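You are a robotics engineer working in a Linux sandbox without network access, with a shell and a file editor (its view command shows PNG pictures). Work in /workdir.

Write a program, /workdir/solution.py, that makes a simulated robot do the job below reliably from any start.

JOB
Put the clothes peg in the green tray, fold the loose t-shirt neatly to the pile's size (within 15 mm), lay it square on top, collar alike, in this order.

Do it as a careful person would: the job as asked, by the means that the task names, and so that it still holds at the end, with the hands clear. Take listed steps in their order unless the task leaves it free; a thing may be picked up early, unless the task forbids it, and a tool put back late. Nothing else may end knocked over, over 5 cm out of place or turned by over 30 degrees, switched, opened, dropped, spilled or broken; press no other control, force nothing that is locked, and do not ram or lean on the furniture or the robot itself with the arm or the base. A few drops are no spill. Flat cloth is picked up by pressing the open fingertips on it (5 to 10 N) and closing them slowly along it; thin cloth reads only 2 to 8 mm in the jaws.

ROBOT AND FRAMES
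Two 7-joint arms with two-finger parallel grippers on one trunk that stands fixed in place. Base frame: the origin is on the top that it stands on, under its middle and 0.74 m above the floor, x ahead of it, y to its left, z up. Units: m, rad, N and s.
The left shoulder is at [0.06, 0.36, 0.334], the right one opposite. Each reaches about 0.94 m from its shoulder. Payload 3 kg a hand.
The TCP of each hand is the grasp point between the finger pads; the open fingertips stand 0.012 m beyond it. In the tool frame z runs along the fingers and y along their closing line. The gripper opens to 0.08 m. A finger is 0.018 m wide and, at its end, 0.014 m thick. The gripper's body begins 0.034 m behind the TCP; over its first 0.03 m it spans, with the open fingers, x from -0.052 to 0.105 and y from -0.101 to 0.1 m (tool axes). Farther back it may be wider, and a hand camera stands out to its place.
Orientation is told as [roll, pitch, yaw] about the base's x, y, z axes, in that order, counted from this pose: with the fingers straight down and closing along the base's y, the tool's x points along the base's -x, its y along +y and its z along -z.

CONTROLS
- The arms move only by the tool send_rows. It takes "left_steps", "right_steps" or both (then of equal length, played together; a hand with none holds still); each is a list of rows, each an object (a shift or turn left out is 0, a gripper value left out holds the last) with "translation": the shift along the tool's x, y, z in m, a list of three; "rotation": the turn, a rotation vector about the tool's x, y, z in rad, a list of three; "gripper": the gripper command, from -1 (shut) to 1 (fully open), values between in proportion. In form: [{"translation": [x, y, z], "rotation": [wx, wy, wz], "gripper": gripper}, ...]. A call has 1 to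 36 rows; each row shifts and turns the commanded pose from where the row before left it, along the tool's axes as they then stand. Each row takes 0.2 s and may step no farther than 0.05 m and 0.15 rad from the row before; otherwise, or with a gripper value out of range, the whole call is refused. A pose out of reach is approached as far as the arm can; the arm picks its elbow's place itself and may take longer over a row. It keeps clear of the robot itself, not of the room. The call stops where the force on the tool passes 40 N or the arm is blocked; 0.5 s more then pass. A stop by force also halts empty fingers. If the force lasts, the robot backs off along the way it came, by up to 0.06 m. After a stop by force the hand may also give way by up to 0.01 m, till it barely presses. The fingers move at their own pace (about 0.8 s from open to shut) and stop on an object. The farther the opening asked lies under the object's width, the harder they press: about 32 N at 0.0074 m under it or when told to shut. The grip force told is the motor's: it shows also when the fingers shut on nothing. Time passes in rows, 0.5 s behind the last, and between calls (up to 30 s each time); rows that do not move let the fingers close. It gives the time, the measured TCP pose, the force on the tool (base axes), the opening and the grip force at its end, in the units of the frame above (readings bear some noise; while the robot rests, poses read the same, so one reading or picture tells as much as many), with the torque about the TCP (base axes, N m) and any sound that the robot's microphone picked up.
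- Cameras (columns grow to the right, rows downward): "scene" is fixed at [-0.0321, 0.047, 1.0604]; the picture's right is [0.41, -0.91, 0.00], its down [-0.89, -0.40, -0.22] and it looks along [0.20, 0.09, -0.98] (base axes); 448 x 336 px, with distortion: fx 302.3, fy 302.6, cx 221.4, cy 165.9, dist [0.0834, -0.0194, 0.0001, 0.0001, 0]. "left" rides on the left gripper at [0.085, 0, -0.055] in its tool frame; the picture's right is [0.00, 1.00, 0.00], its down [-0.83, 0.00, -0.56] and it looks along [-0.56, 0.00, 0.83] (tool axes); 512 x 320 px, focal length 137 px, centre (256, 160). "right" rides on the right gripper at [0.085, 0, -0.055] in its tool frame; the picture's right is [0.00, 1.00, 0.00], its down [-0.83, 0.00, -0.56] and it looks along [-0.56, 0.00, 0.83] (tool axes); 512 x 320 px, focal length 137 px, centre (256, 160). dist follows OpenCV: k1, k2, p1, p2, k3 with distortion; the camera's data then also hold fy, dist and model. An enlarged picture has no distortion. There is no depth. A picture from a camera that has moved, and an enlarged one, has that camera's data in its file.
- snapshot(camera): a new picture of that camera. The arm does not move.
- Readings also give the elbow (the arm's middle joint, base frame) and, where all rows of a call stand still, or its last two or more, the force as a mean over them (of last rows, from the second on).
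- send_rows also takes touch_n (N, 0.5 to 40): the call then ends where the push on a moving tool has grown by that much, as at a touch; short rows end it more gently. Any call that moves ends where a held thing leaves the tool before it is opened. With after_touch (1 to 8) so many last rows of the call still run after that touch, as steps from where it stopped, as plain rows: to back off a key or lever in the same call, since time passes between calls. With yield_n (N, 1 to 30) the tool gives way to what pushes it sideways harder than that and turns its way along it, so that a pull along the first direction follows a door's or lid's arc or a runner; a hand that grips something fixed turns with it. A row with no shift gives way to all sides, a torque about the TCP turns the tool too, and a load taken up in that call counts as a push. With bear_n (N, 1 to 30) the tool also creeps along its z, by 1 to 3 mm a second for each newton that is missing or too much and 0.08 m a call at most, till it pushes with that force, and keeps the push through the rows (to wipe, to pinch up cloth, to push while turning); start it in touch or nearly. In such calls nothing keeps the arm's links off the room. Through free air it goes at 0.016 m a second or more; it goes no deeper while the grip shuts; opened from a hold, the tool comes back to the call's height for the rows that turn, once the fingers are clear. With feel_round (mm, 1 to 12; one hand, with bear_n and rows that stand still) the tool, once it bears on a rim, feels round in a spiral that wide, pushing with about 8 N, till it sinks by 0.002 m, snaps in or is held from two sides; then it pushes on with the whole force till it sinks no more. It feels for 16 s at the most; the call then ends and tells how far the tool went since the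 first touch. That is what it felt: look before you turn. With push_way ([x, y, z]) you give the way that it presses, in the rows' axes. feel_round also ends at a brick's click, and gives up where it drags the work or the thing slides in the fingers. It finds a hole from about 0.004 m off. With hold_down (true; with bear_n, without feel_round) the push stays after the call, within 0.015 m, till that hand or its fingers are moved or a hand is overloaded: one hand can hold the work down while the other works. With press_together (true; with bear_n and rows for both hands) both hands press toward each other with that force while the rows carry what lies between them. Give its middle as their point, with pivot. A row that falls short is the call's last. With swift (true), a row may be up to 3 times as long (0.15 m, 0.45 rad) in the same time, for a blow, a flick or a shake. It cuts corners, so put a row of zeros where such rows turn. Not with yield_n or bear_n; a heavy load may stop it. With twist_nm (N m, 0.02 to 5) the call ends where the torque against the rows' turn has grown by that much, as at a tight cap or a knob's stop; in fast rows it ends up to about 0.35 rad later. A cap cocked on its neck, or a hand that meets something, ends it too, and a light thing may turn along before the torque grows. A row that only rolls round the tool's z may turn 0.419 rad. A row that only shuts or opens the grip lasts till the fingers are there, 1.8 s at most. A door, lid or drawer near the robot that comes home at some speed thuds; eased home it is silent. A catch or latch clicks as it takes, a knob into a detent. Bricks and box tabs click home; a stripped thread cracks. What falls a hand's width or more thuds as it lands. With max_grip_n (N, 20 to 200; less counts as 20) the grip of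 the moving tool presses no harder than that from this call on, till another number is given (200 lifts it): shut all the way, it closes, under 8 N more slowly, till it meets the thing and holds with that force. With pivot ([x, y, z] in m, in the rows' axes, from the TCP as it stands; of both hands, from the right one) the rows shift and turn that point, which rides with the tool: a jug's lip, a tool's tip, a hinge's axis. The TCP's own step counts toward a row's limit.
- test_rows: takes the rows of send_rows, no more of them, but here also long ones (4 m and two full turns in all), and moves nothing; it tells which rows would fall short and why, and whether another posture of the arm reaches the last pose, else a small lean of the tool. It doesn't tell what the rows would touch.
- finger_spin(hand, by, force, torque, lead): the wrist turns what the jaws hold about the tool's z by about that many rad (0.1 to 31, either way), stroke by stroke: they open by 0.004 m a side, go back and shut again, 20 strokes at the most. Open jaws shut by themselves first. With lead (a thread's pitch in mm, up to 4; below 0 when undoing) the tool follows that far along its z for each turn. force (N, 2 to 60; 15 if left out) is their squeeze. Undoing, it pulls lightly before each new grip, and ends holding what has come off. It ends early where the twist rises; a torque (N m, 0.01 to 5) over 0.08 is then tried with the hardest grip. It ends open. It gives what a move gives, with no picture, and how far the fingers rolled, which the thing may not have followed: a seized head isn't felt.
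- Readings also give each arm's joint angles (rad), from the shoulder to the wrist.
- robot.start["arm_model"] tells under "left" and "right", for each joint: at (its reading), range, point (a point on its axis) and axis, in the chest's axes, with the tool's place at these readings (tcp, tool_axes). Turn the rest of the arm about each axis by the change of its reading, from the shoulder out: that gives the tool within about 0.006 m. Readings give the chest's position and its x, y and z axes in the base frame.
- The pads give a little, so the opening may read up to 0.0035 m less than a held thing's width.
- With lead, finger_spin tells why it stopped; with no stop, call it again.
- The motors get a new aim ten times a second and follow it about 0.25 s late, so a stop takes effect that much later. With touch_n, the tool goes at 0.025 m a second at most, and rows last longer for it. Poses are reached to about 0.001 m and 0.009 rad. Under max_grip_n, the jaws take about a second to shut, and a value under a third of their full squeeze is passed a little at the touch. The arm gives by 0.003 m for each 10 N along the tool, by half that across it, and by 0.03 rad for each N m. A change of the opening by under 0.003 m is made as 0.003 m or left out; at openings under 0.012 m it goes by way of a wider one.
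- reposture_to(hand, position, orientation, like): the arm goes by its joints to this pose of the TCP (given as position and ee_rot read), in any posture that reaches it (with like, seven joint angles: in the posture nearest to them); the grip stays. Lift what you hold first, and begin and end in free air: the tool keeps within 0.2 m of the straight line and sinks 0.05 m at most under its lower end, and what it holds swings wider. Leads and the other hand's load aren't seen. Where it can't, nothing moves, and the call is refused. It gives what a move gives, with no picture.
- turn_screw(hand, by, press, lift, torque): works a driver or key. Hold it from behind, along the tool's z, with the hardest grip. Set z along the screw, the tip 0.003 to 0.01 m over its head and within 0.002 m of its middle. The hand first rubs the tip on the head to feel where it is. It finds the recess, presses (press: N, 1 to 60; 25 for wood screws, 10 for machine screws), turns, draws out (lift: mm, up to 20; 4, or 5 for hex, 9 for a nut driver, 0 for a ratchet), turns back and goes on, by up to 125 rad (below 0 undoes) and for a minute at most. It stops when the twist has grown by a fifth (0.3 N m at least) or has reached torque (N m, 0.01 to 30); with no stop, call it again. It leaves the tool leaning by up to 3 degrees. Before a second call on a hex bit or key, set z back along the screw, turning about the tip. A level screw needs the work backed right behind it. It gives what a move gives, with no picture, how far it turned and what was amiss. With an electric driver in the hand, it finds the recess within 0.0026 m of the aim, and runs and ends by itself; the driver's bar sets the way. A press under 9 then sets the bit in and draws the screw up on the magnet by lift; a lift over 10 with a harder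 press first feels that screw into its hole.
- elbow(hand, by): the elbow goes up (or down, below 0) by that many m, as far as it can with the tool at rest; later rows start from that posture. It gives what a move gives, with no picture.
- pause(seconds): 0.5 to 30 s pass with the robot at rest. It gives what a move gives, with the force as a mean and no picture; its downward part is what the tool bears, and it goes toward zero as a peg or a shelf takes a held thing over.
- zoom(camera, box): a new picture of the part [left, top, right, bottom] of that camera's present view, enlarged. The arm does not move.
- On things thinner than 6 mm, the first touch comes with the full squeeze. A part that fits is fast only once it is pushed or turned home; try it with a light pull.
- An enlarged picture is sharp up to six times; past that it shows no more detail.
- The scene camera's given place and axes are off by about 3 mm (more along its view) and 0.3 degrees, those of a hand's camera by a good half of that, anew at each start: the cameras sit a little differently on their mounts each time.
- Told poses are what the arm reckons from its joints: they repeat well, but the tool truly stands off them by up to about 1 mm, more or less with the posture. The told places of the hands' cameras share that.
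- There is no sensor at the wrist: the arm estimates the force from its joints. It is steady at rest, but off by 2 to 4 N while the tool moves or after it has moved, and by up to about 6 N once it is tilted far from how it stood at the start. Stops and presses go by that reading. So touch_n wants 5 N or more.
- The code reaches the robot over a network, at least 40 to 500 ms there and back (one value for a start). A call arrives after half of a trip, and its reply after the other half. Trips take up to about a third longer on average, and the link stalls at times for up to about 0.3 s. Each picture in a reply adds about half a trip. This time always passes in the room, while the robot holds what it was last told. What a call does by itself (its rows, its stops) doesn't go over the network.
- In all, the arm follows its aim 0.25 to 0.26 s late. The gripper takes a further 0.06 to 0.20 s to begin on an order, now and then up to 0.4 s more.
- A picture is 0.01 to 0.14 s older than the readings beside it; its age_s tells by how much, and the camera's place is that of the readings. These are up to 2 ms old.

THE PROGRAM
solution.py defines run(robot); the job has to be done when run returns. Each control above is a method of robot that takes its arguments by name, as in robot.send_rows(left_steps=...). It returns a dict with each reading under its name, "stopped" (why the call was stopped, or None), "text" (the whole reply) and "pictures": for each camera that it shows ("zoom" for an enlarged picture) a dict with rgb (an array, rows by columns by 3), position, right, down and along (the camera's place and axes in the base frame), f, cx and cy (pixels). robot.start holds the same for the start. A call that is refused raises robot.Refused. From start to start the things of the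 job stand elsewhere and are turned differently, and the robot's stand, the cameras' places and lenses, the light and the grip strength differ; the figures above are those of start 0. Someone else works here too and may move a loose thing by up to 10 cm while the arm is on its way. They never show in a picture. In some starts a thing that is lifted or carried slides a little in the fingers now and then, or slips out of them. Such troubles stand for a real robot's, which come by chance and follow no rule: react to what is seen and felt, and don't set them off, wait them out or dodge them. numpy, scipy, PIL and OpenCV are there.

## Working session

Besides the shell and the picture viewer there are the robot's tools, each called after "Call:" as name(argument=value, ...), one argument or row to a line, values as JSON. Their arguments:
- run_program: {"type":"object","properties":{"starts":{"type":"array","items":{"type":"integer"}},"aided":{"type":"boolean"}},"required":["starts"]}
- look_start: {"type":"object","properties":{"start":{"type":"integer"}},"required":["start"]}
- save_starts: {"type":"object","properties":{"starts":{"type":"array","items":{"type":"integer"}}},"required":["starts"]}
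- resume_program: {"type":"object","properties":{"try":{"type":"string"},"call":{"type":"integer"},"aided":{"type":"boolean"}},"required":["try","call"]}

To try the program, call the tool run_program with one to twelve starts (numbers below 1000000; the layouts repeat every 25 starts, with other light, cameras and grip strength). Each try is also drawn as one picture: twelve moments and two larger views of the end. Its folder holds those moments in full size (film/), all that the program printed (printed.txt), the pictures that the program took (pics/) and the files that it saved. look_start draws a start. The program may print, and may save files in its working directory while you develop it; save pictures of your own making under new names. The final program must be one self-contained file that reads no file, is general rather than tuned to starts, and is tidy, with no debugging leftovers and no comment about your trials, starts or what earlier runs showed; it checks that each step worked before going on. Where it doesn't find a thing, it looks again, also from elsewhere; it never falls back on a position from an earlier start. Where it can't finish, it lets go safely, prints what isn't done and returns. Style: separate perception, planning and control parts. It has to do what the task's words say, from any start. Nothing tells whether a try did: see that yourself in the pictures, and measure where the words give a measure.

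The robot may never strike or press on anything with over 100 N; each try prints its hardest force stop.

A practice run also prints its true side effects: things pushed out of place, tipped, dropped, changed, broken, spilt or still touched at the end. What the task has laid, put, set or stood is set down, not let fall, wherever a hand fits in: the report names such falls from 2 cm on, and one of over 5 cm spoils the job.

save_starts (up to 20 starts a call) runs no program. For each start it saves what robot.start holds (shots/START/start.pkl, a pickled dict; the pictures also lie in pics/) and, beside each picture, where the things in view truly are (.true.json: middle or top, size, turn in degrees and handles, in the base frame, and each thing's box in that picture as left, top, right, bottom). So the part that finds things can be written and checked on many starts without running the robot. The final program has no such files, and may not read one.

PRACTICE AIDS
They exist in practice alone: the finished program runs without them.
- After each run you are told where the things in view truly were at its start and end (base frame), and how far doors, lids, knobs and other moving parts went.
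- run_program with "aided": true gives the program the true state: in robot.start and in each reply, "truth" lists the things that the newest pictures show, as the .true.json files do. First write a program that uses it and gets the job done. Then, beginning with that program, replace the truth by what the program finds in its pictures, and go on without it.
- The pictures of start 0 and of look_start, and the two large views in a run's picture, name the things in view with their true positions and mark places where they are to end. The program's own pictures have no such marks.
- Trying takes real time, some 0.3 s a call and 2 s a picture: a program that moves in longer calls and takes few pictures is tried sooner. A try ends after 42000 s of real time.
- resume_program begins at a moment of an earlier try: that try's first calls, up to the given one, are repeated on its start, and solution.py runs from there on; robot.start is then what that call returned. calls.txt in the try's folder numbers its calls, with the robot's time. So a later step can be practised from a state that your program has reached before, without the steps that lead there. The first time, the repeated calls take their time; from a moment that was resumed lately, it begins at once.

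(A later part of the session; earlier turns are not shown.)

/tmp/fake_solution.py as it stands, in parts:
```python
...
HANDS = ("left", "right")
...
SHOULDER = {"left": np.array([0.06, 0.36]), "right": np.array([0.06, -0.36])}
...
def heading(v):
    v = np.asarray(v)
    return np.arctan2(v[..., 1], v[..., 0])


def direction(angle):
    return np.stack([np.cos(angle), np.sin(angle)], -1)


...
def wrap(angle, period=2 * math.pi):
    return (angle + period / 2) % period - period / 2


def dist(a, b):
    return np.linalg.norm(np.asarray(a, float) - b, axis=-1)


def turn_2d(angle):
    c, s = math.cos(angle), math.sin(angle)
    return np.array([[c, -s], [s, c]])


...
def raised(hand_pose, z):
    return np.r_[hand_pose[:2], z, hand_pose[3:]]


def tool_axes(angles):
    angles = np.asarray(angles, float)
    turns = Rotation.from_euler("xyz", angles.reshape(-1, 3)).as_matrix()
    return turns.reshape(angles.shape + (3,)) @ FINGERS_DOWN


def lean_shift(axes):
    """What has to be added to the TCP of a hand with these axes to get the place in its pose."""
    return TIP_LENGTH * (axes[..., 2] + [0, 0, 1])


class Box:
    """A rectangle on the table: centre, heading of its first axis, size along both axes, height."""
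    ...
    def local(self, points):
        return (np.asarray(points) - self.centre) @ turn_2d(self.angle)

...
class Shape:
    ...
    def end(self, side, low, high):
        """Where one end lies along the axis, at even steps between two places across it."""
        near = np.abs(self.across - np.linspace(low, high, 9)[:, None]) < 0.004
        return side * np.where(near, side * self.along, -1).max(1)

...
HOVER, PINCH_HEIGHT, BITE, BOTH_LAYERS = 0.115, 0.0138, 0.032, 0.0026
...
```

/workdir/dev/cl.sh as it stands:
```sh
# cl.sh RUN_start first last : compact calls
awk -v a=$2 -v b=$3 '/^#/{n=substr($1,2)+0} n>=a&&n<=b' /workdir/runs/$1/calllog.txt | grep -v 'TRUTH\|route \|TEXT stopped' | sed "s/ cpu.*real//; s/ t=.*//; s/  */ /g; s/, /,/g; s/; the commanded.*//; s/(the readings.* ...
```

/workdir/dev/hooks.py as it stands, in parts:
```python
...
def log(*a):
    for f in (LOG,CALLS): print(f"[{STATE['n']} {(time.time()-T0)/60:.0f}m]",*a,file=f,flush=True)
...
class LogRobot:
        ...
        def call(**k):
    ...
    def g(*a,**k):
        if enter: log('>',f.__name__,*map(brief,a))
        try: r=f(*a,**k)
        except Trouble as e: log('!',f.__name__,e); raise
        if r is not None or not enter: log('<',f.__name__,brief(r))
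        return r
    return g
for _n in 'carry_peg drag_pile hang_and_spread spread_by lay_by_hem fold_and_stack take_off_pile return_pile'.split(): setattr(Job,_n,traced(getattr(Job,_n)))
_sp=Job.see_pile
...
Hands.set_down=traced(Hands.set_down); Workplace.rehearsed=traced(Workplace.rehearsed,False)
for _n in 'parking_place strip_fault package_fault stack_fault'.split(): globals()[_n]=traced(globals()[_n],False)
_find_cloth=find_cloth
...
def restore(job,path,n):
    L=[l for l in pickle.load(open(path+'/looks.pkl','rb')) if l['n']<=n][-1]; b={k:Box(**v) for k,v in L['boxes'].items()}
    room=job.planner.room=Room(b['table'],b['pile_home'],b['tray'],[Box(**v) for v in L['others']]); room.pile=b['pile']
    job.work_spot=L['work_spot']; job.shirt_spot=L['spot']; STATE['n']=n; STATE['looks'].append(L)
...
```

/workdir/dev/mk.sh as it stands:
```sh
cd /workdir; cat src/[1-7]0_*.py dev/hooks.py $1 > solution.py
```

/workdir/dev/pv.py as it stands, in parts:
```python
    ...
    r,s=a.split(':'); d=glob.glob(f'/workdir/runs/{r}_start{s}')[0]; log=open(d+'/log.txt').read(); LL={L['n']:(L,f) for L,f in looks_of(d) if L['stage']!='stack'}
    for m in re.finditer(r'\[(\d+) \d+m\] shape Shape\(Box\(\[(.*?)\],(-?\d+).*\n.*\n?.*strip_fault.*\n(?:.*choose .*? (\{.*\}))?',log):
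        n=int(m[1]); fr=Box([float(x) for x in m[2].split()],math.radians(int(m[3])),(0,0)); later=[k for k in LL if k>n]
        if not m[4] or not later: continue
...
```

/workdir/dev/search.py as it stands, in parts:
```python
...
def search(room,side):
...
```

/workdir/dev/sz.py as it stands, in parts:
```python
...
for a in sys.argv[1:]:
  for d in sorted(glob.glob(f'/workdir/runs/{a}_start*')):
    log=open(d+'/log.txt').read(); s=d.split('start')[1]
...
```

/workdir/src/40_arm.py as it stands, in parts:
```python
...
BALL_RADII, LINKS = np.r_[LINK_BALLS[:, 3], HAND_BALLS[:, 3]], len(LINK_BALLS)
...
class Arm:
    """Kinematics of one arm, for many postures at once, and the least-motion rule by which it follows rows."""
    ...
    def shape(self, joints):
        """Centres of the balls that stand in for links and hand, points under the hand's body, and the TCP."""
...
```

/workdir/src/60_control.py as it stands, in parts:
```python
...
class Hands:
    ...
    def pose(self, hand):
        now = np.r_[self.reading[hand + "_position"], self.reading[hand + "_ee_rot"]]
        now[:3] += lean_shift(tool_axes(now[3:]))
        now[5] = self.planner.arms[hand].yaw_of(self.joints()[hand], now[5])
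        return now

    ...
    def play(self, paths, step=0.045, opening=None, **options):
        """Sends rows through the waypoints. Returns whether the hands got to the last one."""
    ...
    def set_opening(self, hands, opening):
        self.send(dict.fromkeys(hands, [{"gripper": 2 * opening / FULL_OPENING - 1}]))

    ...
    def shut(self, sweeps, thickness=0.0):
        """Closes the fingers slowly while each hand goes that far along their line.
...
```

```bash
cd /workdir/dev; export OMP_NUM_THREADS=1; head -c 1500 lib.py; cat > _q.py <<'EOF'
from lib import *
import re
np.set_printoptions(precision=2,suppress=True,linewidth=200)
S=pickle.load(open('/workdir/shots/23/start.pkl','rb')); A={h:Arm(h,S['arm_model'][h],np.array(S['chest position'])) for h in HANDS}
rows=[]
for f in glob.glob('/workdir/runs/0[5-6]*/calllog.txt'):
    stop=False
    for l in open(f):
        if l.startswith('#'): n=l.split()[0]; stop=False
        if 'STOPPED' in l and 'force' in l: stop=True
        m=re.match(r'\s+(left|right) p=(\[.*?\]) rot=(\[.*?\]).*J=(\[.*\])',l)
        if m:
            p,r,J=[np.array(eval(m[i])) for i in (2,3,4)]; h=m[1]; d=dist(p[:2],SHOULDER[h])
            if J[3]>2.8 or d<0.3:
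                b,u,_=A[h].shape(J); g=(dist(b[:,:2],SHOULDER[h])-BALL_RADII)
                rows.append((f.split('/')[3],n,h,stop,round(d,3),p,J[3:6],(1000*g[8:14]).round().astype(int),round(1000*dist(u[:,:2],SHOULDER[h]).min()),b[8,2]))
print('stops'); [print(*r[:-1]) for r in rows if r[3]][:0]
print('bulge'); [print(*r[:-1]) for r in sorted([r for r in rows if r[-1]<.42],key=lambda r:r[7][0])[:14]]
print('under'); [print(*r[:-1]) for r in sorted([r for r in rows if r[5][2]<.07],key=lambda r:r[8])[:14]]
EOF
python _q.py
```

```text
import sys,time,glob,os; sys.path.insert(0,'/workdir/dev')
exec(''.join(open(f).read() for f in sorted(glob.glob('/workdir/src/[1-7]0_*.py'))))
from util import topview,loadpic,grid,pickle,json
from truthroom import truth_room
np.set_printoptions(precision=3,suppress=True,linewidth=200)
def true_room(n):
    r=truth_room(n); a=heading(r['along'])
    table=Box(r['along']*(r['s0']+r['s1'])/2+r['back']*(r['front_t']+r['back_t']+0.015)/2,a,(r['s1']-r['s0'],r['back_t']+0.015-r['front_t']))
    return Room(table,Box(r['pile']['centre'][:2],math.radians(r['pile']['yaw']+90),(0.229,0.189),0.042),Box(r['tray']['centre'][:2],math.radians(r['tray']['yaw']),(0.13,0.10),0.028),[Box(r['sign'],a,(0.21,0.117),0.134)])
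def load_arms(n):
    m=pickle.load(open(f'/workdir/shots/{n%25}/start.pkl','rb'))['arm_model']
    return {h:Arm(h,m[h],np.array([0,0,0.334])) for h in HANDS}
def room_of(L):
    b={k:Box(**v) for k,v in L['boxes'].items()}; room=Room(b['table'],b['pile_home'],b['tray'],[Box(**v) for v in L['others']]); room.pile=b['pile']; return room
def looks_of(d):
    """looks with their pictures"""
    zs=[int(l.split()[0][1:]) for l in open(d+'/calllog.txt') if l.startswith('#') and l.split()[1]=='zoom']
    pics=dict(zip(zs[::-1],sorted(glob.glob(d+'/pics/*_zoom.png'),key=lambda f:-int(os.path.basename(f).split('_')[0]))))
    return [(L,pics[L['n']]) for L in pickle.load(open(d+'/looks.pkl','rb')) if L['n'] in pics]
def tile(L,f,half=0.33,N=220,mark=None,centre=None,text=''):
    p=lstops
052_start63 #179 left True 0.295 [0.11 0.07 0.02] [2.77 0.68 0.47] [292 281 230 260 224 324] 219
052_start63 #228 left True 0.257 [0.32 0.34 0.02] [2.91 1.14 0.2 ] [273 251 181 210 271 183] 185
052_start63 #241 left True 0.248 [0.31 0.32 0.02] [ 2.89 -1.58  0.39] [113 113 188 193 270 142] 146
051_start28 #188 left True 0.217 [0.27 0.3  0.02] [2.97 0.14 0.38] [204 184 162 191 203 217] 134
051_start28 #211 left True 0.241 [0.29 0.3  0.02] [2.97 0.63 0.2 ] [234 210 158 202 191 250] 153
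051_start33 #124 left True 0.268 [0.33 0.32 0.02] [ 2.85 -1.4   0.43] [127 129 202 216 293 165] 168
051_start35 #228 left True 0.263 [0.32 0.37 0.04] [ 2.89 -0.64  0.47] [158 159 194 227 284 202] 191
051_start48 #189 right True 0.255 [ 0.31 -0.42  0.06] [2.79 0.   0.77] [238 243 233 240 257 257] 187
051_start48 #197 right True 0.342 [ 0.39 -0.46  0.05] [2.88 0.03 0.11] [218 212 199 287 307 305] 237
051_start48 #205 right True 0.357 [ 0.4  -0.46  0.05] [2.83 0.02 0.13] [229 225 214 302 321 321] 253
051_start48 #213 right True 0.361 [ 0.41 -0.46  0.05] [2.82 0.02 0.13] [233 229 217 306 325 324] 256
051_start48 #423 left True 0.224 [0.1  0.14 0.02] [2.96 0.24 0.35] [211 192 162 195 197 231] 138
064_start324 #564 right True 0.237 [ 0.21 -0.55  0.02] [2.93 1.15 0.39] [266 246 176 193 264 149] 145
064_start324 #585 right True 0.237 [ 0.23 -0.53  0.02] [2.93 1.15 0.38] [266 246 176 193 265 149] 144
064_start324 #604 right True 0.243 [ 0.25 -0.52  0.02] [2.92 1.08 0.39] [268 249 181 200 271 157] 152
064_start324 #615 right True 0.235 [ 0.26 -0.49  0.02] [2.93 1.24 0.4 ] [269 248 176 190 263 144] 140
052_start53 #37 left True 0.28 [0.34 0.4  0.02] [ 2.85 -0.5   0.38] [182 182 202 245 302 220] 219
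052_start53 #153 left True 0.214 [0.26 0.28 0.02] [2.97 0.78 0.38] [243 220 162 182 167 233] 138
051_start37 #129 left True 0.27 [0.33 0.35 0.02] [ 2.85 -1.49  0.41] [127 129 203 215 293 163] 170
051_start37 #193 left True 0.245 [0.3  0.34 0.02] [2.98 0.39 0.2 ] [219 196 157 207 243 209] 204
060_start107 #218 left True 0.355 [0.39 0.24 0.05] [ 2.84 -0.01  0.12] [226 222 212 300 325 313] 249
060_start107 #226 left True 0.351 [0.39 0.23 0.05] [2.85 0.02 0.12] [224 219 208 296 317 312] 246
060_start103 #170 left True 0.283 [0.34 0.3  0.04] [2.85 0.25 0.47] [242 238 211 251 251 287] 194
051_start5 #113 left True 0.245 [0.11 0.12 0.02] [ 2.94 -0.72  0.28] [141 130 171 207 259 191] 163
051_start32 #55 left True 0.313 [0.34 0.5  0.02] [2.85 0.64 0.13] [270 250 201 264 240 322] 229
051_start27 #192 left True 0.259 [0.32 0.33 0.02] [ 2.88 -1.28  0.36] [123 123 194 212 287 164] 162
051_start27 #244 left True 0.327 [0.15 0.05 0.02] [2.86 0.16 0.02] [234 216 193 274 255 328] 234
051_start31 #316 left True 0.299 [0.11 0.06 0.02] [2.8  1.14 0.34] [304 289 220 250 201 326] 200
052_start62 #179 left True 0.295 [0.35 0.34 0.02] [ 2.79 -1.42  0.42] [144 149 222 241 318 189] 195
064_start323 #280 right True 0.243 [ 0.19 -0.56  0.02] [2.91 1.11 0.39] [271 251 182 200 272 156] 152
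064_start323 #288 right True 0.245 [ 0.25 -0.52  0.02] [2.91 1.32 0.38] [276 256 183 197 272 148] 147
bulge
064_start301 #270 right False 0.254 [ 0.31 -0.32  0.07] [ 3.03 -1.39  0.45] [ 70  86 157 193 142 271] 149
064_start301 #271 right False 0.254 [ 0.31 -0.32  0.07] [ 3.03 -1.39  0.45] [ 70  86 158 193 142 271] 149
062_start113 #151 left False 0.273 [0.33 0.35 0.05] [ 2.93 -1.53  0.47] [100 111 186 210 287 159] 166
064_start317 #214 left False 0.346 [0.4  0.43 0.14] [ 2.89 -1.39  0.6 ] [102 139 206 271 333 243] 263
064_start311 #101 left False 0.27 [0.33 0.34 0.05] [ 2.93 -1.32  0.47] [105 116 186 214 292 162] 170
064_start323 #397 left False 0.336 [0.37 0.23 0.14] [ 2.89 -1.19  0.62] [107 143 204 268 345 217] 231
062_start112 #93 left False 0.288 [0.35 0.35 0.05] [ 2.91 -1.27  0.26] [111 121 191 232 309 180] 186
052_start63 #240 left False 0.247 [0.3  0.32 0.02] [ 2.9  -1.57  0.4 ] [111 111 186 192 269 141] 145
051_start37 #122 left False 0.27 [0.33 0.35 0.05] [ 2.92 -1.17  0.48] [111 121 187 218 295 167] 170
051_start33 #117 left False 0.268 [0.33 0.32 0.05] [ 2.92 -1.18  0.51] [112 122 188 217 294 166] 169
052_start63 #241 left True 0.248 [0.31 0.32 0.02] [ 2.89 -1.58  0.39] [113 113 188 193 270 142] 146
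052_start63 #242 left False 0.248 [0.31 0.32 0.02] [ 2.89 -1.58  0.39] [113 113 188 194 271 143] 147
052_start57 #113 right False 0.361 [ 0.28 -0.07  0.13] [ 2.86 -1.42  0.04] [114 146 215 281 241 352] 255
060_start111 #200 left False 0.276 [0.34 0.34 0.05] [ 2.92 -1.17  0.45] [115 125 191 224 301 173] 176
under
051_start31 #376 left False 0.201 [0.26 0.37 0.02] [ 2.96 -0.1   0.46] [186 168 163 179 204 194] 123
051_start28 #139 left False 0.206 [0.06 0.15 0.02] [ 2.97 -0.26  0.42] [170 154 160 182 213 190] 124
051_start28 #149 left False 0.194 [0.07 0.17 0.02] [ 2.96 -0.1   0.52] [186 171 165 176 216 173] 124
051_start31 #377 left False 0.201 [0.26 0.37 0.02] [ 2.96 -0.1   0.46] [185 168 163 180 204 194] 124
051_start28 #138 left False 0.207 [0.06 0.15 0.02] [ 2.97 -0.26  0.42] [171 155 161 183 214 190] 125
060_start100 #131 left False 0.21 [0.27 0.33 0.02] [2.98 0.37 0.38] [216 194 157 183 185 220] 126
051_start28 #326 right False 0.205 [ 0.18 -0.19  0.02] [ 2.97 -0.1   0.42] [183 166 160 183 196 208] 126
051_start28 #327 right False 0.205 [ 0.18 -0.19  0.02] [ 2.97 -0.1   0.42] [184 166 161 183 196 208] 126
051_start31 #375 left False 0.2 [0.26 0.37 0.05] [ 2.98 -0.05  0.63] [180 176 167 181 204 197] 126
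064_start323 #425 right False 0.203 [ 0.15 -0.18  0.05] [2.98 0.2  0.62] [200 194 168 182 217 186] 126
064_start323 #426 right False 0.204 [ 0.15 -0.18  0.02] [2.94 0.32 0.49] [223 203 170 183 220 184] 127
064_start323 #427 right False 0.204 [ 0.15 -0.18  0.02] [2.95 0.32 0.49] [223 203 169 183 220 184] 127
062_start118 #33 left False 0.183 [0.11 0.18 0.06] [2.96 0.19 0.78] [203 200 175 170 158 216] 128
062_start118 #34 left False 0.182 [0.11 0.18 0.02] [2.93 0.22 0.63] [220 203 175 169 157 216] 128
```

```bash
cd /workdir/dev; rm _q.py; sed -n 92,118p ../runs/064_start323/log.txt | cut -c1-200; python - <<'EOF'
from lib import *
d='/workdir/runs/064_start323'
zs=[int(l.split()[0][1:]) for l in open(d+'/calllog.txt') if l.startswith('#') and l.split()[1]=='zoom']
pics=dict(zip(zs[::-1],sorted(glob.glob(d+'/pics/*_zoom.png'),key=lambda f:-int(os.path.basename(f).split('_')[0]))))
ks=[k for k in zs if 270<k<300]; print(ks,[pics[k][-14:] for k in ks]); print(sorted(os.listdir(d+'/film')))
ims=[cv2.resize(cv2.imread(pics[k]),(400,400)) for k in ks]
ims.append(cv2.resize(cv2.imread('/workdir/shots/23/pics/000_scene.png'),(533,400)))
cv2.imwrite('/tmp/t.png',np.hstack(ims))
EOF
```

```text
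[255 58m] < see_pile Box([ 0.255 -0.156],101,[0.24  0.206])
[255 58m] choose [0.008] 1 {'right': ([0.225, -0.003], [0.387, -0.312])}
[255 58m] way 1 0.2s ['right'] [[307, -427, 55]]
[266 61m] shear [-5. -0.] 4 miss 59 -3
[266 61m] < see_pile Box([ 0.259 -0.391],52,[0.234 0.208])
[266 61m] choose [0.008] 1 {'left': ([0.332, -0.25], [0.274, -0.353])}
[266 61m] way 1 0.4s ['left'] [[223, -487, 57], [288, -405, 69], [263, -509, 41], [316, -436, 49]]
[276 64m] shear [-5. -1.] 4 miss 11 -10
[276 64m] < see_pile Box([ 0.216 -0.478],47,[0.234 0.206])
[276 64m] choose [0.013] 1 {'right': ([0.127, -0.608], [0.271, -0.527])}
[276 64m] way 1 0.2s ['right'] [[297, -386, 70], [263, -509, 41], [316, -436, 49]]
[280 65m] STOPPED send_rows stopped in row 6 (right hand): the force on the tool passed its limit at 40 N (the readings are from after the stop); the commanded pose is now the measured one
[284 65m] shear [-5. -0.] 4 miss 74 -21
[284 65m] < see_pile Box([ 0.249 -0.442],49,[0.237 0.206])
[284 65m] choose [0.004] 1 {'right': ([0.169, -0.579], [0.294, -0.491])}
[284 65m] way 1 0.4s ['right'] [[310, -348, 72], [263, -509, 41], [316, -436, 49]]
[288 65m] STOPPED send_rows stopped in row 8 (right hand): the force on the tool passed its limit at 40 N (the readings are from after the stop); the commanded pose is now the measured one
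[292 65m] shear [-5.  0.] 4 miss 52 -18
[292 65m] < see_pile Box([ 0.286 -0.394],54,[0.236 0.206])
[292 65m] choose [0.014] 1 {'right': ([0.354, -0.251], [0.309, -0.347])}
[292 65m] way 1 0.2s ['right'] [[262, -483, 59], [297, -386, 70], [263, -509, 41], [316, -436, 49]]
[300 66m] shear [-5. -0.] 4 miss 13 -7
[300 66m] < see_pile Box([ 0.253 -0.474],52,[0.235 0.207])
[300 66m] choose [0.006] 1 {'right': ([0.144, -0.587], [0.222, -0.532])}
[300 66m] way 1 0.5s ['right'] [[316, -427, 55]]
[308 67m] shear [-5.  0.] 4 miss 16 0
[308 67m] < see_pile Box([ 0.307 -0.414],55,[0.234 0.206])
[276, 284, 292] ['s/318_zoom.png', 's/327_zoom.png', 's/335_zoom.png']
['00_0s.png', '01_45s.png', '02_81s.png', '03_133s.png', '04_227s.png', '05_342s.png', '06_539s.png', '07_744s.png', '08_978s.png', '09_1146s.png', '10_1343s.png', '11_1556s.png']
```

View /tmp/t.png

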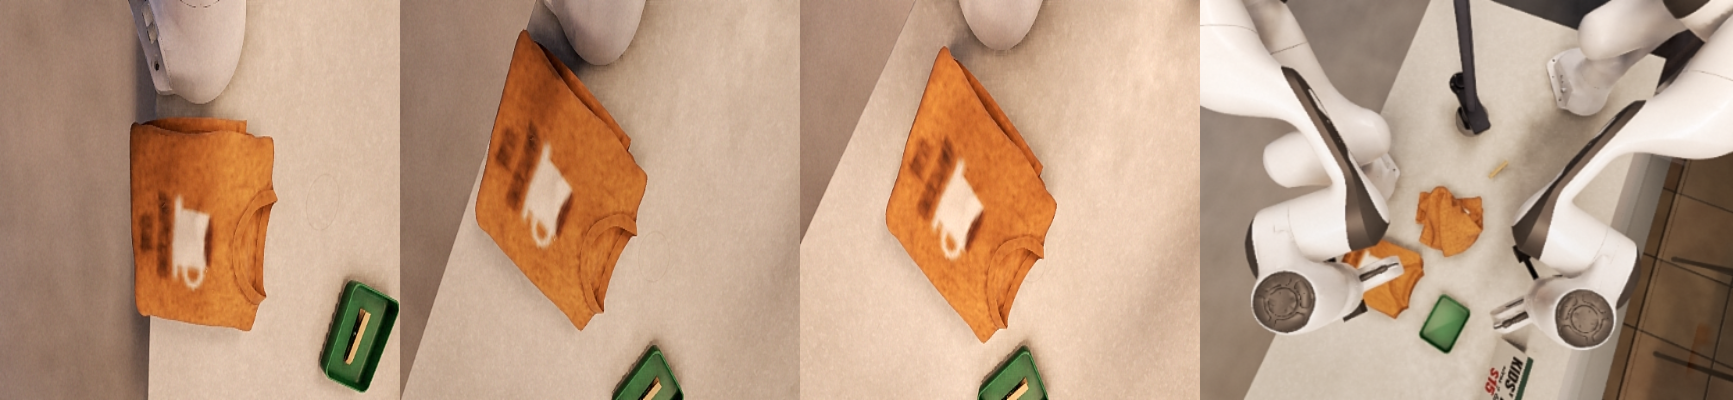

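```bash
cd /workdir/dev; export OMP_NUM_THREADS=1; cat > /tmp/q.py <<'EOF'
import glob,re,numpy as np
R={'left':[],'right':[]}
for f in glob.glob('/workdir/runs/0[3-6]*/calllog.txt'):
    stop=False
    for l in open(f):
        if l.startswith('#'): stop=False
        if 'STOPPED' in l: stop=True
        m=re.match(r'\s+(left|right) p=.*J=(\[.*\])',l)
        if m and not stop: R[m[1]].append(eval(m[2]))
for h in R:
    J=np.array(R[h]); print(h)
    for a in np.arange(-2,2.4,.2):
        s=np.sort(J[(J[:,4]>=a)&(J[:,4]<a+.2),3])[::-1]; print(f'{a:.1f}:',*['%.2f'%v for v in s[[0,4]]] if len(s)>4 else '',end=' | ')
    print()
EOF
python /tmp/q.py
```

```text
left
-2.0: 2.82 2.76 | -1.8: 2.88 2.85 | -1.6: 2.95 2.89 | -1.4: 2.94 2.90 | -1.2: 2.93 2.92 | -1.0: 2.97 2.90 | -0.8: 2.97 2.94 | -0.6: 3.04 3.00 | -0.4: 3.02 2.98 | -0.2: 3.00 2.98 | -0.0: 3.02 3.00 | 0.2: 3.00 2.99 | 0.4: 3.03 3.03 | 0.6: 3.03 2.99 | 0.8: 3.03 3.03 | 1.0: 2.99 2.96 | 1.2: 2.98 2.91 | 1.4: 2.90 2.81 | 1.6: 2.80 2.74 | 1.8: 2.83 2.59 | 2.0: | 2.2: | 
right
-2.0: 2.86 2.61 | -1.8: 2.88 2.71 | -1.6: 2.86 2.76 | -1.4: 3.03 2.87 | -1.2: 2.91 2.87 | -1.0: 2.92 2.88 | -0.8: 2.94 2.90 | -0.6: 2.97 2.92 | -0.4: 3.02 2.93 | -0.2: 2.97 2.94 | -0.0: 3.01 2.94 | 0.2: 2.98 2.95 | 0.4: 3.02 2.96 | 0.6: 3.00 2.96 | 0.8: 2.96 2.91 | 1.0: 3.03 2.92 | 1.2: 2.93 2.89 | 1.4: 2.87 2.84 | 1.6: 2.89 2.76 | 1.8: 2.80 2.65 | 2.0: 2.77 2.64 | 2.2: | 
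```

```bash
cd /workdir/dev; cat > ed2.py <<'EOF'
import glob,re,sys,numpy as np
np.set_printoptions(precision=1,suppress=True,linewidth=200)
R=[];N=[]
arr=lambda s:np.array([float(x) for x in s.split()])
for a in sys.argv[1:]:
  for f in sorted(glob.glob(f'/workdir/runs/{a}_*/log.txt')):
    sh=[]
    for l in open(f):
        m=re.search(r'flat\? True.*neck \[(.*?)\] sides \[(.*?)\]',l)
        if m: sh=[]; fl=np.r_[arr(m[1]),arr(m[2])]*1000
        m=re.search(r'\] shape .*neck \[(.*?)\].*edges \[(.*?)\] \[(.*?)\]',l)
        if m: sh.append([arr(m[i]) for i in (1,2,3)])
        if 'strip_fault' in l and len(sh)==2:
            R.append(np.r_[sh[0][1],sh[1][1],-sh[1][2],sh[0][0][1],sh[1][0][1],fl]); N.append(f.split('start')[1][:3])
R=np.array(R)
for n,r in zip(N,R): print(n,'flat',r[[30,33,36]].astype(int),'1st',r[[0,4,6,7,8]].astype(int),'then',r[[15,17]].astype(int),'2nd',r[[18,22,24,25,26]].astype(int),'neck',r[27:29].astype(int))
for k,n in enumerate(('first','first after','second')): print(n,R[:,9*k:9*k+9].mean(0),R[:,9*k:9*k+9].std(0))
W=R[:,9:18]+R[:,18:27]; print('W',W.mean(0),W.std(0),'neck',R[:,27:29].mean(0),R[:,27:29].std(0))
np.save('/tmp/R.npy',R)
EOF
python ed2.py 062 064
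```

```text
112 flat [  0 200 200] 1st [93 95 96 95 92] then [91 86] 2nd [83 87 87 88 89] neck [5 0]
113 flat [  0 199 202] 1st [ 99 104 102 103 101] then [95 93] 2nd [76 79 78 78 78] neck [ 6 -1]
113 flat [  0 185 194] 1st [96 97 92 89 84] then [89 83] 2nd [81 87 85 89 90] neck [-2 -4]
114 flat [  0 186 186] 1st [ 95 100  95  94  93] then [91 90] 2nd [84 89 86 89 87] neck [ 1 -1]
114 flat [  0 211 230] 1st [ 94 103 104 104 101] then [102  96] 2nd [79 81 83 85 86] neck [ 1 -5]
115 flat [  0 191 189] 1st [77 91 94 96 95] then [92 94] 2nd [98 89 83 82 77] neck [6 7]
116 flat [  0 229 207] 1st [96 92 92 92 90] then [88 83] 2nd [77 89 93 94 95] neck [ 3 -3]
117 flat [  0 228 222] 1st [92 96 95 94 92] then [94 90] 2nd [81 92 92 94 94] neck [5 5]
117 flat [  0 194 206] 1st [85 87 84 82 78] then [76 70] 2nd [81 89 90 91 89] neck [ 1 -7]
117 flat [  0 205 177] 1st [91 96 95 93 88] then [90 84] 2nd [ 84  94  96 100 101] neck [ 1 -4]
119 flat [  0 193 199] 1st [88 96 96 97 94] then [91 89] 2nd [83 87 86 86 85] neck [ 0 -5]
120 flat [  0 204 197] 1st [86 94 94 93 91] then [87 83] 2nd [89 86 84 84 84] neck [ 2 -5]
121 flat [  0 193 202] 1st [83 86 86 86 83] then [84 79] 2nd [86 89 91 94 95] neck [6 3]
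121 flat [  0 198 202] 1st [87 93 92 92 91] then [87 85] 2nd [91 91 90 92 92] neck [ 0 -5]
301 flat [  0 202 191] 1st [ 97 100 102  99  96] then [101  94] 2nd [66 80 88 92 85] neck [ 2 -2]
302 flat [  0 195 205] 1st [ 91  93  96  94 101] then [91 94] 2nd [84 87 85 86 82] neck [9 4]
302 flat [  0 207 207] 1st [92 95 93 90 86] then [87 79] 2nd [81 84 85 87 89] neck [ 0 -8]
305 flat [  0 220 234] 1st [84 89 87 83 79] then [82 73] 2nd [93 95 93 93 93] neck [ 1 -4]
307 flat [  0 194 202] 1st [92 94 93 93 89] then [90 84] 2nd [85 91 90 90 89] neck [ 1 -5]
309 flat [  0 192 197] 1st [ 89 103 107 104 110] then [104 108] 2nd [85 90 91 93 93] neck [ 2 -4]
309 flat [  0 191 227] 1st [87 89 84 82 81] then [82 80] 2nd [88 92 93 95 97] neck [ 0 -1]
310 flat [  0 200 201] 1st [90 88 84 84 84] then [82 80] 2nd [91 91 89 89 90] neck [ 0 -3]
311 flat [  0 180 177] 1st [ 89 100  88  81  74] then [85 73] 2nd [80 90 87 86 85] neck [-1 -1]
317 flat [  0 190 188] 1st [99 95 93 92 92] then [88 83] 2nd [ 76  96  97 100 101] neck [ 2 -5]
318 flat [  0 197 183] 1st [ 98  97  97  98 103] then [96 99] 2nd [85 93 94 95 98] neck [7 5]
318 flat [  0 198 189] 1st [ 92 101  98  96  94] then [94 90] 2nd [84 89 88 88 92] neck [ 2 -1]
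322 flat [  0 232 203] 1st [92 86 84 83 80] then [83 79] 2nd [95 93 93 93 92] neck [4 3]
322 flat [  0 231 184] 1st [91 94 93 93 88] then [91 84] 2nd [90 95 94 96 93] neck [ 0 -2]
322 flat [  0 209 196] 1st [87 83 79 77 75] then [76 71] 2nd [84 92 92 94 95] neck [ 2 -3]
323 flat [  0 203 207] 1st [ 91 100  99 100  98] then [94 91] 2nd [86 86 87 91 86] neck [ 6 -3]
323 flat [  0 223 179] 1st [90 99 99 98 93] then [98 91] 2nd [78 84 78 81 88] neck [ 1 -2]
324 flat [  0 187 198] 1st [ 80  89  95 104 110] then [ 92 106] 2nd [89 90 86 87 81] neck [6 2]
first [90.4 92.9 94.2 94.8 94.5 93.8 93.4 92.5 90.8] [5.1 4.3 4.6 4.8 5.4 5.8 6.3 7.1 9. ]
first after [87.4 89.8 91.4 91.7 91.5 90.4 89.8 88.8 86.4] [5.5 4.8 5.  5.2 5.6 6.1 6.6 7.3 9. ]
second [84.2 86.  87.7 88.7 89.  88.2 88.6 90.1 89.7] [6.2 5.7 5.  4.3 4.1 4.  4.6 5.  5.9]
W [171.5 175.8 179.  180.3 180.5 178.6 178.3 178.8 176.1] [5.  4.8 5.  4.9 5.1 5.6 6.5 7.7 9. ] neck [ 2.5 -1.7] [2.7 3.6]
```

```bash
cd /workdir/dev; cat > cf.py <<'EOF'
from lib import *
import re
for a in sys.argv[1:]:
  for d in sorted(glob.glob(f'/workdir/runs/{a}_start*')):
    t=open(d+'/calllog.txt').read(); s=d.split('start')[1]
    for m in re.finditer(r'strip_fault.*\n',t):
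        seg=t[m.end():]; e=seg.find('package_fault'); 
        if e<0 or 'fold_and_stack' in seg[:e]: continue
        f=float(seg[e+14:e+19]); seg=seg[:e]
        sh=re.findall(r'shape Shape\(Box\(\[(.*?)\],(-?\d+).*edges \[(.*?)\] \[(.*?)\]',seg)[-1]; fr=Box([float(x) for x in sh[0].split()],math.radians(int(sh[1])),(0,0))
        tr=eval(re.findall(r'  truth (\[\[.*?\]\])',seg)[-1]); i=seg.rfind('] shut'); out=[]
        for h in HANDS:
            P=re.findall(h+r' p=(\[.*?\]) rot=(\[.*?\]) F=.*? w=(\S+)',seg[i:])[:4]; g=re.findall(h+r' p=(\[.*?\]) rot=(\[.*?\]) F=.*? w=(\S+)',seg[:i])[-1]
            def lean(r):
                ax=tool_axes(np.array(eval(r))); z=ax[:2,2]@turn_2d(fr.angle); y=ax[:2,1]@turn_2d(fr.angle); return '%3d %3d y%3d'%(z[0]*57,z[1]*57,57*wrap(heading(y),math.pi))
            q=fr.local(eval(g[0])[:2]); out.append((-q[1],f"{h[0]} {lean(g[1])} >{lean(P[0][1])} w{float(g[2])*1e4:3.0f}>{float(P[0][2])*1e4:2.0f}"))
        print(s,'%2d'%(f*1000),'neck %3d %3d'%tuple(tr[-1]),'|',' | '.join(o[1] for o in sorted(out)))
EOF
python cf.py 062 064
```

```text
112 10 neck -35  -4 | r   6 -19 y 18 >  4 -17 y 26 w 22>22 | l   0   0 y  5 > -7  20 y 10 w 22>22
113 10 neck -34 -21 | r   8 -14 y 29 >  3   0 y 31 w 19>19 | l  -1   4 y 16 >-10  20 y 14 w 53>49
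113  9 neck -46   1 | l   0   0 y-23 > -2   4 y-16 w 34>23 | r   5  22 y-13 >  5  29 y-11 w 27>27
114 13 neck -25 -14 | r   4 -15 y 17 >  1 -17 y  5 w 42>44 | l   0  11 y  2 > -5  22 y  8 w 32>29
114  4 neck -38  -2 | r   6 -14 y 21 >  4 -13 y 22 w 40>40 | l   0  10 y -2 > -6  21 y  1 w 34>29
115 10 neck -35  -5 | l  -2 -22 y -8 >-16 -23 y-13 w 46>46 | r   0   2 y  4 > -5  11 y  4 w 26>23
116  6 neck -50  17 | l   0  -4 y -1 >  0   0 y -6 w 51>44 | r  14  19 y-36 > 11  25 y-37 w 33>32
117 27 neck -26 -40 | r   3 -10 y 19 > -2 -17 y 18 w 18>18 | l  -2  11 y 11 > -4  21 y  9 w 32>32
117 16 neck -52 -22 | r  -1 -14 y -5 > -3 -17 y -7 w 21>21 | l   0  11 y -1 > -4  21 y  8 w 28>28
119  9 neck -32   6 | r  -3 -21 y-11 > -9 -22 y-10 w 40>40 | l   0   2 y 12 > -7  16 y 34 w 29>27
120  6 neck -52   4 | r -10 -15 y-34 > -8 -19 y-29 w 29>29 | l  12  16 y-35 >  3  25 y-31 w 34>34
121 23 neck -46 -74 | l   0 -23 y  1 >-15 -23 y-16 w 27>24 | r  -1   4 y 13 > -9   3 y 16 w 35>30
121 10 neck -42  -5 | l   0 -13 y -3 > -4 -20 y  0 w 46>43 | r   0   7 y  0 >  1  11 y  0 w 24>22
301  5 neck -32  -2 | l   0 -13 y -2 >-13 -14 y -6 w 37>37 | r  -1   9 y 10 > -1  16 y 17 w 50>30
302 11 neck -19  -1 | r   0   0 y-35 >-13 -12 y-37 w 43>40 | l   3  23 y -9 > -6  28 y -1 w 36>36
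302  9 neck -37   4 | l   0   3 y  7 >-19   6 y 20 w 23>23 | r   2   7 y-18 > -6  16 y -6 w 20>20
305  5 neck -29  -2 | l   0  -4 y -3 >-15  -5 y-11 w 32>29 | r  -7  22 y 19 > -8  27 y  2 w 25>23
307  7 neck -28   2 | r  -5 -19 y-16 > -9 -22 y-11 w 23>23 | l   0   5 y -1 >  3  19 y -7 w 38>35
309  8 neck -53  -4 | r   1 -21 y  5 > -1 -22 y  2 w 32>32 | l   0   3 y 10 >  0  21 y 11 w 29>29
310  8 neck -41   1 | r  -3 -20 y -9 >-10 -19 y-13 w 33>33 | l   0   2 y -5 > -3  18 y -3 w 22>22
311 11 neck -28   6 | l   0   1 y-18 > -3   6 y-24 w 87>42 | r   7  21 y-19 >  7  27 y-11 w 25>22
317  9 neck -66 -10 | l  -2   5 y 25 >-20  10 y 31 w 37>35 | r   4  23 y -9 >  5  29 y-17 w 39>39
318  7 neck -43   5 | r  -3 -21 y -9 >-13 -20 y-19 w 48>44 | l   0   7 y  4 >  0  19 y -3 w 27>27
318  5 neck -57  -7 | r   0   0 y-38 >-14 -16 y-38 w 43>41 | l   3  25 y -6 > -7  29 y  2 w 27>26
322 39 neck -47 -47 | l   0  -2 y -5 > -5  -4 y-15 w 24>24 | r  -4  22 y 12 > -8  25 y 17 w 26>24
322  7 neck -64  -1 | l   0  -1 y -5 >-14  -2 y -1 w 62>56 | r   5  22 y-12 > -1  26 y -3 w 48>40
322  7 neck -49   9 | l   0  -3 y -3 >  8   4 y -2 w 40>40 | r   8  21 y-22 > -4  29 y-12 w 38>22
323  9 neck -12   2 | r  -1  -7 y-10 >  1 -19 y -9 w 29>29 | l -13  21 y 33 >-28  18 y 43 w 26>26
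323  7 neck -46   0 | r   0 -10 y -2 > -5 -19 y-13 w 45>43 | l -10  15 y 33 >-26  19 y 39 w 30>29
324  7 neck -59  -6 | l  11 -19 y 30 >-14  -1 y 39 w 36>33 | r  14  13 y-46 >  7  29 y-30 w 27>24
```

```bash
cd /workdir/dev; cat seq.py | cut -c1-240; grep -n "strip_fault\|package_fault" ../runs/064_start322/log.txt | head -2; ls ../runs/064_start322/pics/*.png | sed 's/.*\///' | sed -n 150,260p | tr '\n' ' ' | cut -c1-900; ls ../runs/064_start322/film
```

```text
from lib import *
import re
rows=[]; N=int(os.environ.get('N',150))
for a in sys.argv[1:]:
    r,s=a.split(':'); d=glob.glob(f'/workdir/runs/{r}_start{s}')[0]; log=open(d+'/log.txt').read(); LL={L['n']:(L,f) for L,f in looks_of(d) if L['stage']=='lay_flat'}; row=[]
    for m in re.finditer(r'\[(\d+) (\d+)m\] > (hang|spread|lay|fold)_',log):
        if int(m[1]) in LL:
            row.append(tile(*LL.pop(int(m[1])),0.33,N,text=f'{m[2]}m {m[3][0]}'))
            if m[3]=='fold': rows.append(row); row=[]
    if row and os.environ.get('ALL'): rows.append(row)
T=[t for row in rows for t in row+[row[0][:,:6]*0]]; lines=[[]]
for row in rows:
    im=np.hstack(row+[row[0][:,:12]*0])
    if sum(x.shape[1] for x in lines[-1])+im.shape[1]>1950: lines.append([])
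    lines[-1].append(im)
lines=[np.hstack(l) for l in lines if l]; W=max(l.shape[1] for l in lines)
cv2.imwrite('/tmp/t.png',np.vstack([np.pad(l,((0,4),(0,W-l.shape[1]),(0,0))) for l in lines]))
63:[199 49m] < strip_fault 0.008
69:[214 52m] < package_fault 0.039
00_0s.png
01_54s.png
02_93s.png
03_164s.png
04_232s.png
05_387s.png
06_537s.png
07_791s.png
08_924s.png
09_1145s.png
10_1357s.png
11_1599s.png
```

```bash
cd /workdir/dev; ls ../runs/064_start322/pics/ | head -30 | tr '\n' ' '; sh cl.sh 064_start322 203 211; ls x*.py; cat x6.py | head -30 | cut -c1-200; for s in 117 121; do grep -n "strip_fault\|package_fault" ../runs/062_start$s/log.txt; done
```

```text
000_left.json 000_left.png 000_right.json 000_right.png 000_scene.json 000_scene.png 002_left.json 002_left.png 005_left.json 005_left.png 007_left.json 007_left.png 010_right.json 010_right.png 012_right.json 012_right.png 015_right.json 015_right.png 019_left.json 019_left.png 020_zoom.json 020_zoom.png 024_left.json 024_left.png 025_zoom.json 025_zoom.png 028_left.json 028_left.png 029_zoom.json 029_zoom.png #203 send_rows 3 11.7s
 left p=[0.4025,0.2707,0.0158] rot=[-0.002,-0.052,-0.679] F=[-0.6,-1.1,7.1] w=0.032 g=0.5 
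 right p=[0.5185,0.1854,0.019] rot=[-0.007,0.414,-0.358] F=[-0.6,-1.8,3.2] w=0.032 g=0.5 
#204 send_rows 5 23.8s
 left p=[0.3936,0.2584,0.0161] rot=[0.002,-0.052,-0.681] F=[2.8,1.1,8.8] w=0.0024 g=12.4 
 right p=[0.5131,0.171,0.0192] rot=[0.005,0.408,-0.351] F=[-0.8,1.4,3.9] w=0.0026 g=22.9 
[204 50m] shut {'left': '24/9N','right': '26/4N'}
#205 send_rows 20 64.8s
 left p=[0.17,-0.0837,0.0298] rot=[-0.071,-0.105,-0.832] F=[0.5,0.2,-0.4] w=0.0024 g=12.8 
 right p=[0.2993,-0.1605,0.0295] rot=[0.003,0.487,-0.259] F=[0.3,-1.5,-1.3] w=0.0024 g=22.9 
#206 send_rows 1 19.8s
 left p=[0.1699,-0.0838,0.0298] rot=[-0.071,-0.107,-0.832] F=[0.4,-0.2,-0.6] w=0.0204 g=0.0 
 right p=[0.2992,-0.1604,0.0297] rot=[-0.005,0.484,-0.264] F=[-0.1,-3.2,-1.2] w=0.0204 g=0.3 
#207 send_rows 2 14.3s
 left p=[0.1537,-0.1082,0.0317] rot=[-0.052,-0.079,-0.847] F=[1.3,-0.4,-0.9] w=0.0204 g=0.1 
 right p=[0.2852,-0.1826,0.03] rot=[-0.131,0.457,-0.242] F=[1.3,-1.4,0.2] w=0.0204 g=0.0 
#208 send_rows 5 17.2s
 left p=[0.117,-0.0871,0.1472] rot=[-0.025,0.237,-0.927] F=[2.9,-0.7,-2.8] w=0.0204 g=0.2 
 right p=[0.326,-0.2043,0.1454] rot=[-0.281,0.501,-0.035] F=[-1.3,-1.8,-2.8] w=0.0204 g=0.0 
#209 send_rows 5 7.8s
 left p=[0.1162,-0.0885,0.1997] rot=[-0.028,0.239,-1.424] F=[1.4,0.1,-2.4] w=0.0204 g=0.2 
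#210 send_rows 2 0.8s
 right p=[0.3253,-0.2033,0.1981] rot=[-0.279,0.499,-0.035] F=[0.2,-0.9,-1.6] w=0.0204 g=0.1 
#211 reposture_to right 2.0s
 right p=[0.4476,-0.5227,0.3003] rot=[0.002,0.0,-0.4] F=[0.6,-1.8,-2.0] w=0.0204 g=0.1 
x1.py
x2.py
x3.py
x4.py
x5.py
x6.py
x7.py
xm.py
CAP=14
def experiment(job):
    global DRAG_PRESS
    job.survey(); cloth=job.see_shirt(0.26).outline; job.check_pile(); home=job.room.pile_home
    k=startno()+2*os.getcwd().endswith(('_2','_3'))-os.getcwd().endswith('_3'); order=[(4,8,13)[(k+i)%3] for i in range(3)]
    spot=home.centre+0.07*unit(job.shirt_spot-home.centre)
    for DRAG_PRESS in order:
        log('PRESS',DRAG_PRESS)
        job.slide_pile(Dragging(job.planner,moved(home,spot,home.angle+1.5*np.sign(home.centre[1])),(0.03,0.25),cloth)); job.slide_pile(Dragging(job.planner,home,(0.03,0.25),cloth))
    job.work_spot=None
67:[189 32m] < strip_fault 0.005
77:[217 36m] < package_fault 0.027
204:[553 106m] < strip_fault 0.019
257:[691 123m] < strip_fault 0.002
263:[709 125m] < package_fault 0.016
57:[183 34m] < strip_fault 0.010
66:[202 38m] < package_fault 0.023
115:[333 61m] < strip_fault 0.008
122:[350 63m] < package_fault 0.010
```

```bash
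cd /workdir/dev; sed -n 203,206p ../runs/064_start322/calls.txt | cut -c1-200; cat > x8.py <<'EOF'
def shots(job,tag,spot):
    H=job.hands; ims=[]
    for cam in ('left','right'):
        ims.append(cv2.resize(H.call('zoom',camera=cam,box=[136,60,376,300])['pictures']['zoom']['rgb'],(300,300)))
    STATE.setdefault('ims',[]).append(np.vstack(ims)); cv2.imwrite('seq.png',np.hstack(STATE['ims'])[...,::-1])
def P(p,r):
    q=np.r_[p,r]; q[:3]+=lean_shift(tool_axes(q[3:])); return q
def experiment(job):
    restore(job,'/workdir/runs/064_start322',203); H=job.hands
    fr=direction(heading(np.array([0.3936-0.17,0.2584+0.0837])))
    sw={h:np.clip(2*tool_axes(H.pose(h)[3:])[:2,1]@-fr,-1,1)*BITE/2 for h in HANDS}
    H.shut(sw); shots(job,'shut',None)
    end={'left':P([0.17,-0.0837,0.031],[-0.071,-0.105,-0.832]),'right':P([0.2993,-0.1605,0.0305],[0.003,0.487,-0.259])}
    wipe={'left':P([0.1537,-0.1082,0.0317],[-0.052,-0.079,-0.847]),'right':P([0.2852,-0.1826,0.03],[-0.131,0.457,-0.242])}
    free={'left':P([0.117,-0.0871,0.1472],[-0.025,0.237,-0.927]),'right':P([0.326,-0.2043,0.1454],[-0.281,0.501,-0.035])}
    arc={h:[raised(H.pose(h)+s*(end[h]-H.pose(h)),z) for s,z in ((0.2,0.11),(0.55,0.18),(0.85,0.125),(1,0.032))] for h in HANDS}
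    H.play({h:a[:2] for h,a in arc.items()},0.03); shots(job,'top',None)
    H.play({h:a[2:] for h,a in arc.items()},0.03); shots(job,'land',None)
    H.set_opening(HANDS,0.02); H.play({h:[wipe[h]] for h in HANDS},step=0.015); shots(job,'wipe',None)
    H.play({h:[raised(H.pose(h),H.pose(h)[2]+0.04)] for h in HANDS}); shots(job,'up',None)
    H.play({h:[free[h]] for h in HANDS}); shots(job,'free',None)
    job.work_spot=None
EOF
cd ..; sh dev/mk.sh dev/x8.py
```

```text
203 431.0 s send_rows
204 432.6 s send_rows
205 437.5 s send_rows
206 438.7 s send_rows
```

Call:
resume_program(
  try="064_start322",
  call=203,
  aided=true,
)

```text
start 322: the program ran to its end; ended at 446 s after 19 calls; force stops 0; side effects: none; picture: runs/065_start322/film.png
truly, at the start (base frame, m): clothes peg middle [0.13, 0.09, 0.007], turned 160.0 degrees; green tray top [0.398, 0.443, 0.004], turned 119.0 degrees; orange t-shirt middle [0.367, 0.159, 0.022], its own corners (two of the hem, then the upper outer ends) [[0.417, 0.182, 0.003], [0.363, 0.154, 0.002], [0.334, 0.222, 0.001], [0.41, 0.044, 0.002]], the middle of its top edge [0.321, 0.125, 0.002], 22% lying open; green tray middle [0.398, 0.443, 0.014], turned 29.0 degrees; price sign middle [0.362, 0.727, 0.067], turned 45.0 degrees; folded orange t-shirt middle [0.659, 0.335, 0.031], turned 54.0 degrees; folded orange t-shirt middle [0.65, 0.345, 0.01], turned 51.0 degrees
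truly, at the end (base frame, m): clothes peg middle [0.387, 0.437, 0.011], turned -149.0 degrees; green tray top [0.398, 0.443, 0.004], turned 119.0 degrees; orange t-shirt middle [0.288, -0.064, 0.015], its own corners (two of the hem, then the upper outer ends) [[0.278, -0.134, 0.008], [0.206, -0.088, 0.004], [0.23, -0.015, 0.012], [0.311, -0.131, 0.015]], the middle of its top edge [0.24, -0.163, 0.002], 30% lying open
```

```bash
cd /workdir/dev; sh cl.sh 065_start322 0 999 | grep -v "zoom\|TEXT" | head -30
```

```text
#204 send_rows 5 13.7s
 left p=[0.3931,0.2586,0.0162] rot=[0.004,-0.054,-0.68] F=[2.5,1.3,10.2] w=0.0024 g=13.5 
 right p=[0.5132,0.1713,0.0189] rot=[0.005,0.408,-0.351] F=[-1.3,1.8,3.9] w=0.0026 g=23.2 
[204 25m] shut {'left': '24/10N','right': '26/4N'}
#207 send_rows 11 21.3s
 left p=[0.2693,0.0696,0.1785] rot=[-0.033,-0.081,-0.759] F=[1.0,-0.8,-0.1] w=0.0024 g=13.6 
 right p=[0.3946,-0.0119,0.1768] rot=[-0.005,0.452,-0.307] F=[1.1,-2.9,-1.4] w=0.0024 g=22.5 
#210 send_rows 9 20.7s
 left p=[0.1683,-0.0835,0.0322] rot=[-0.077,-0.103,-0.833] F=[0.7,-0.2,-1.8] w=0.0024 g=13.0 
 right p=[0.2993,-0.1598,0.0305] rot=[0.008,0.489,-0.258] F=[1.2,-1.3,-2.0] w=0.0024 g=22.4 
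#213 send_rows 1 11.5s
 left p=[0.1686,-0.0834,0.0324] rot=[-0.077,-0.103,-0.833] F=[0.4,-0.5,-1.8] w=0.0204 g=0.0 
 right p=[0.2994,-0.1597,0.0306] rot=[0.011,0.49,-0.258] F=[1.3,-1.6,-2.0] w=0.0204 g=0.2 
#214 send_rows 2 8.6s
 left p=[0.1533,-0.1081,0.0313] rot=[-0.049,-0.08,-0.85] F=[1.4,1.7,0.7] w=0.0204 g=0.1 
 right p=[0.2856,-0.1827,0.0306] rot=[-0.138,0.454,-0.244] F=[0.6,-1.2,-0.8] w=0.0204 g=0.1 
#217 send_rows 1 12.4s
 left p=[0.1538,-0.108,0.0715] rot=[-0.051,-0.082,-0.85] F=[1.6,-1.3,0.2] w=0.0204 g=0.0 
 right p=[0.2871,-0.1826,0.0703] rot=[-0.138,0.454,-0.243] F=[1.6,-2.3,-0.5] w=0.0204 g=0.5 
#220 send_rows 4 14.7s
 left p=[0.1177,-0.0873,0.1475] rot=[-0.03,0.239,-0.929] F=[3.0,0.4,-3.1] w=0.0204 g=0.1 
 right p=[0.3249,-0.2051,0.1445] rot=[-0.281,0.503,-0.037] F=[0.7,-2.8,-0.7] w=0.0204 g=0.0 
[222 27m] END
```

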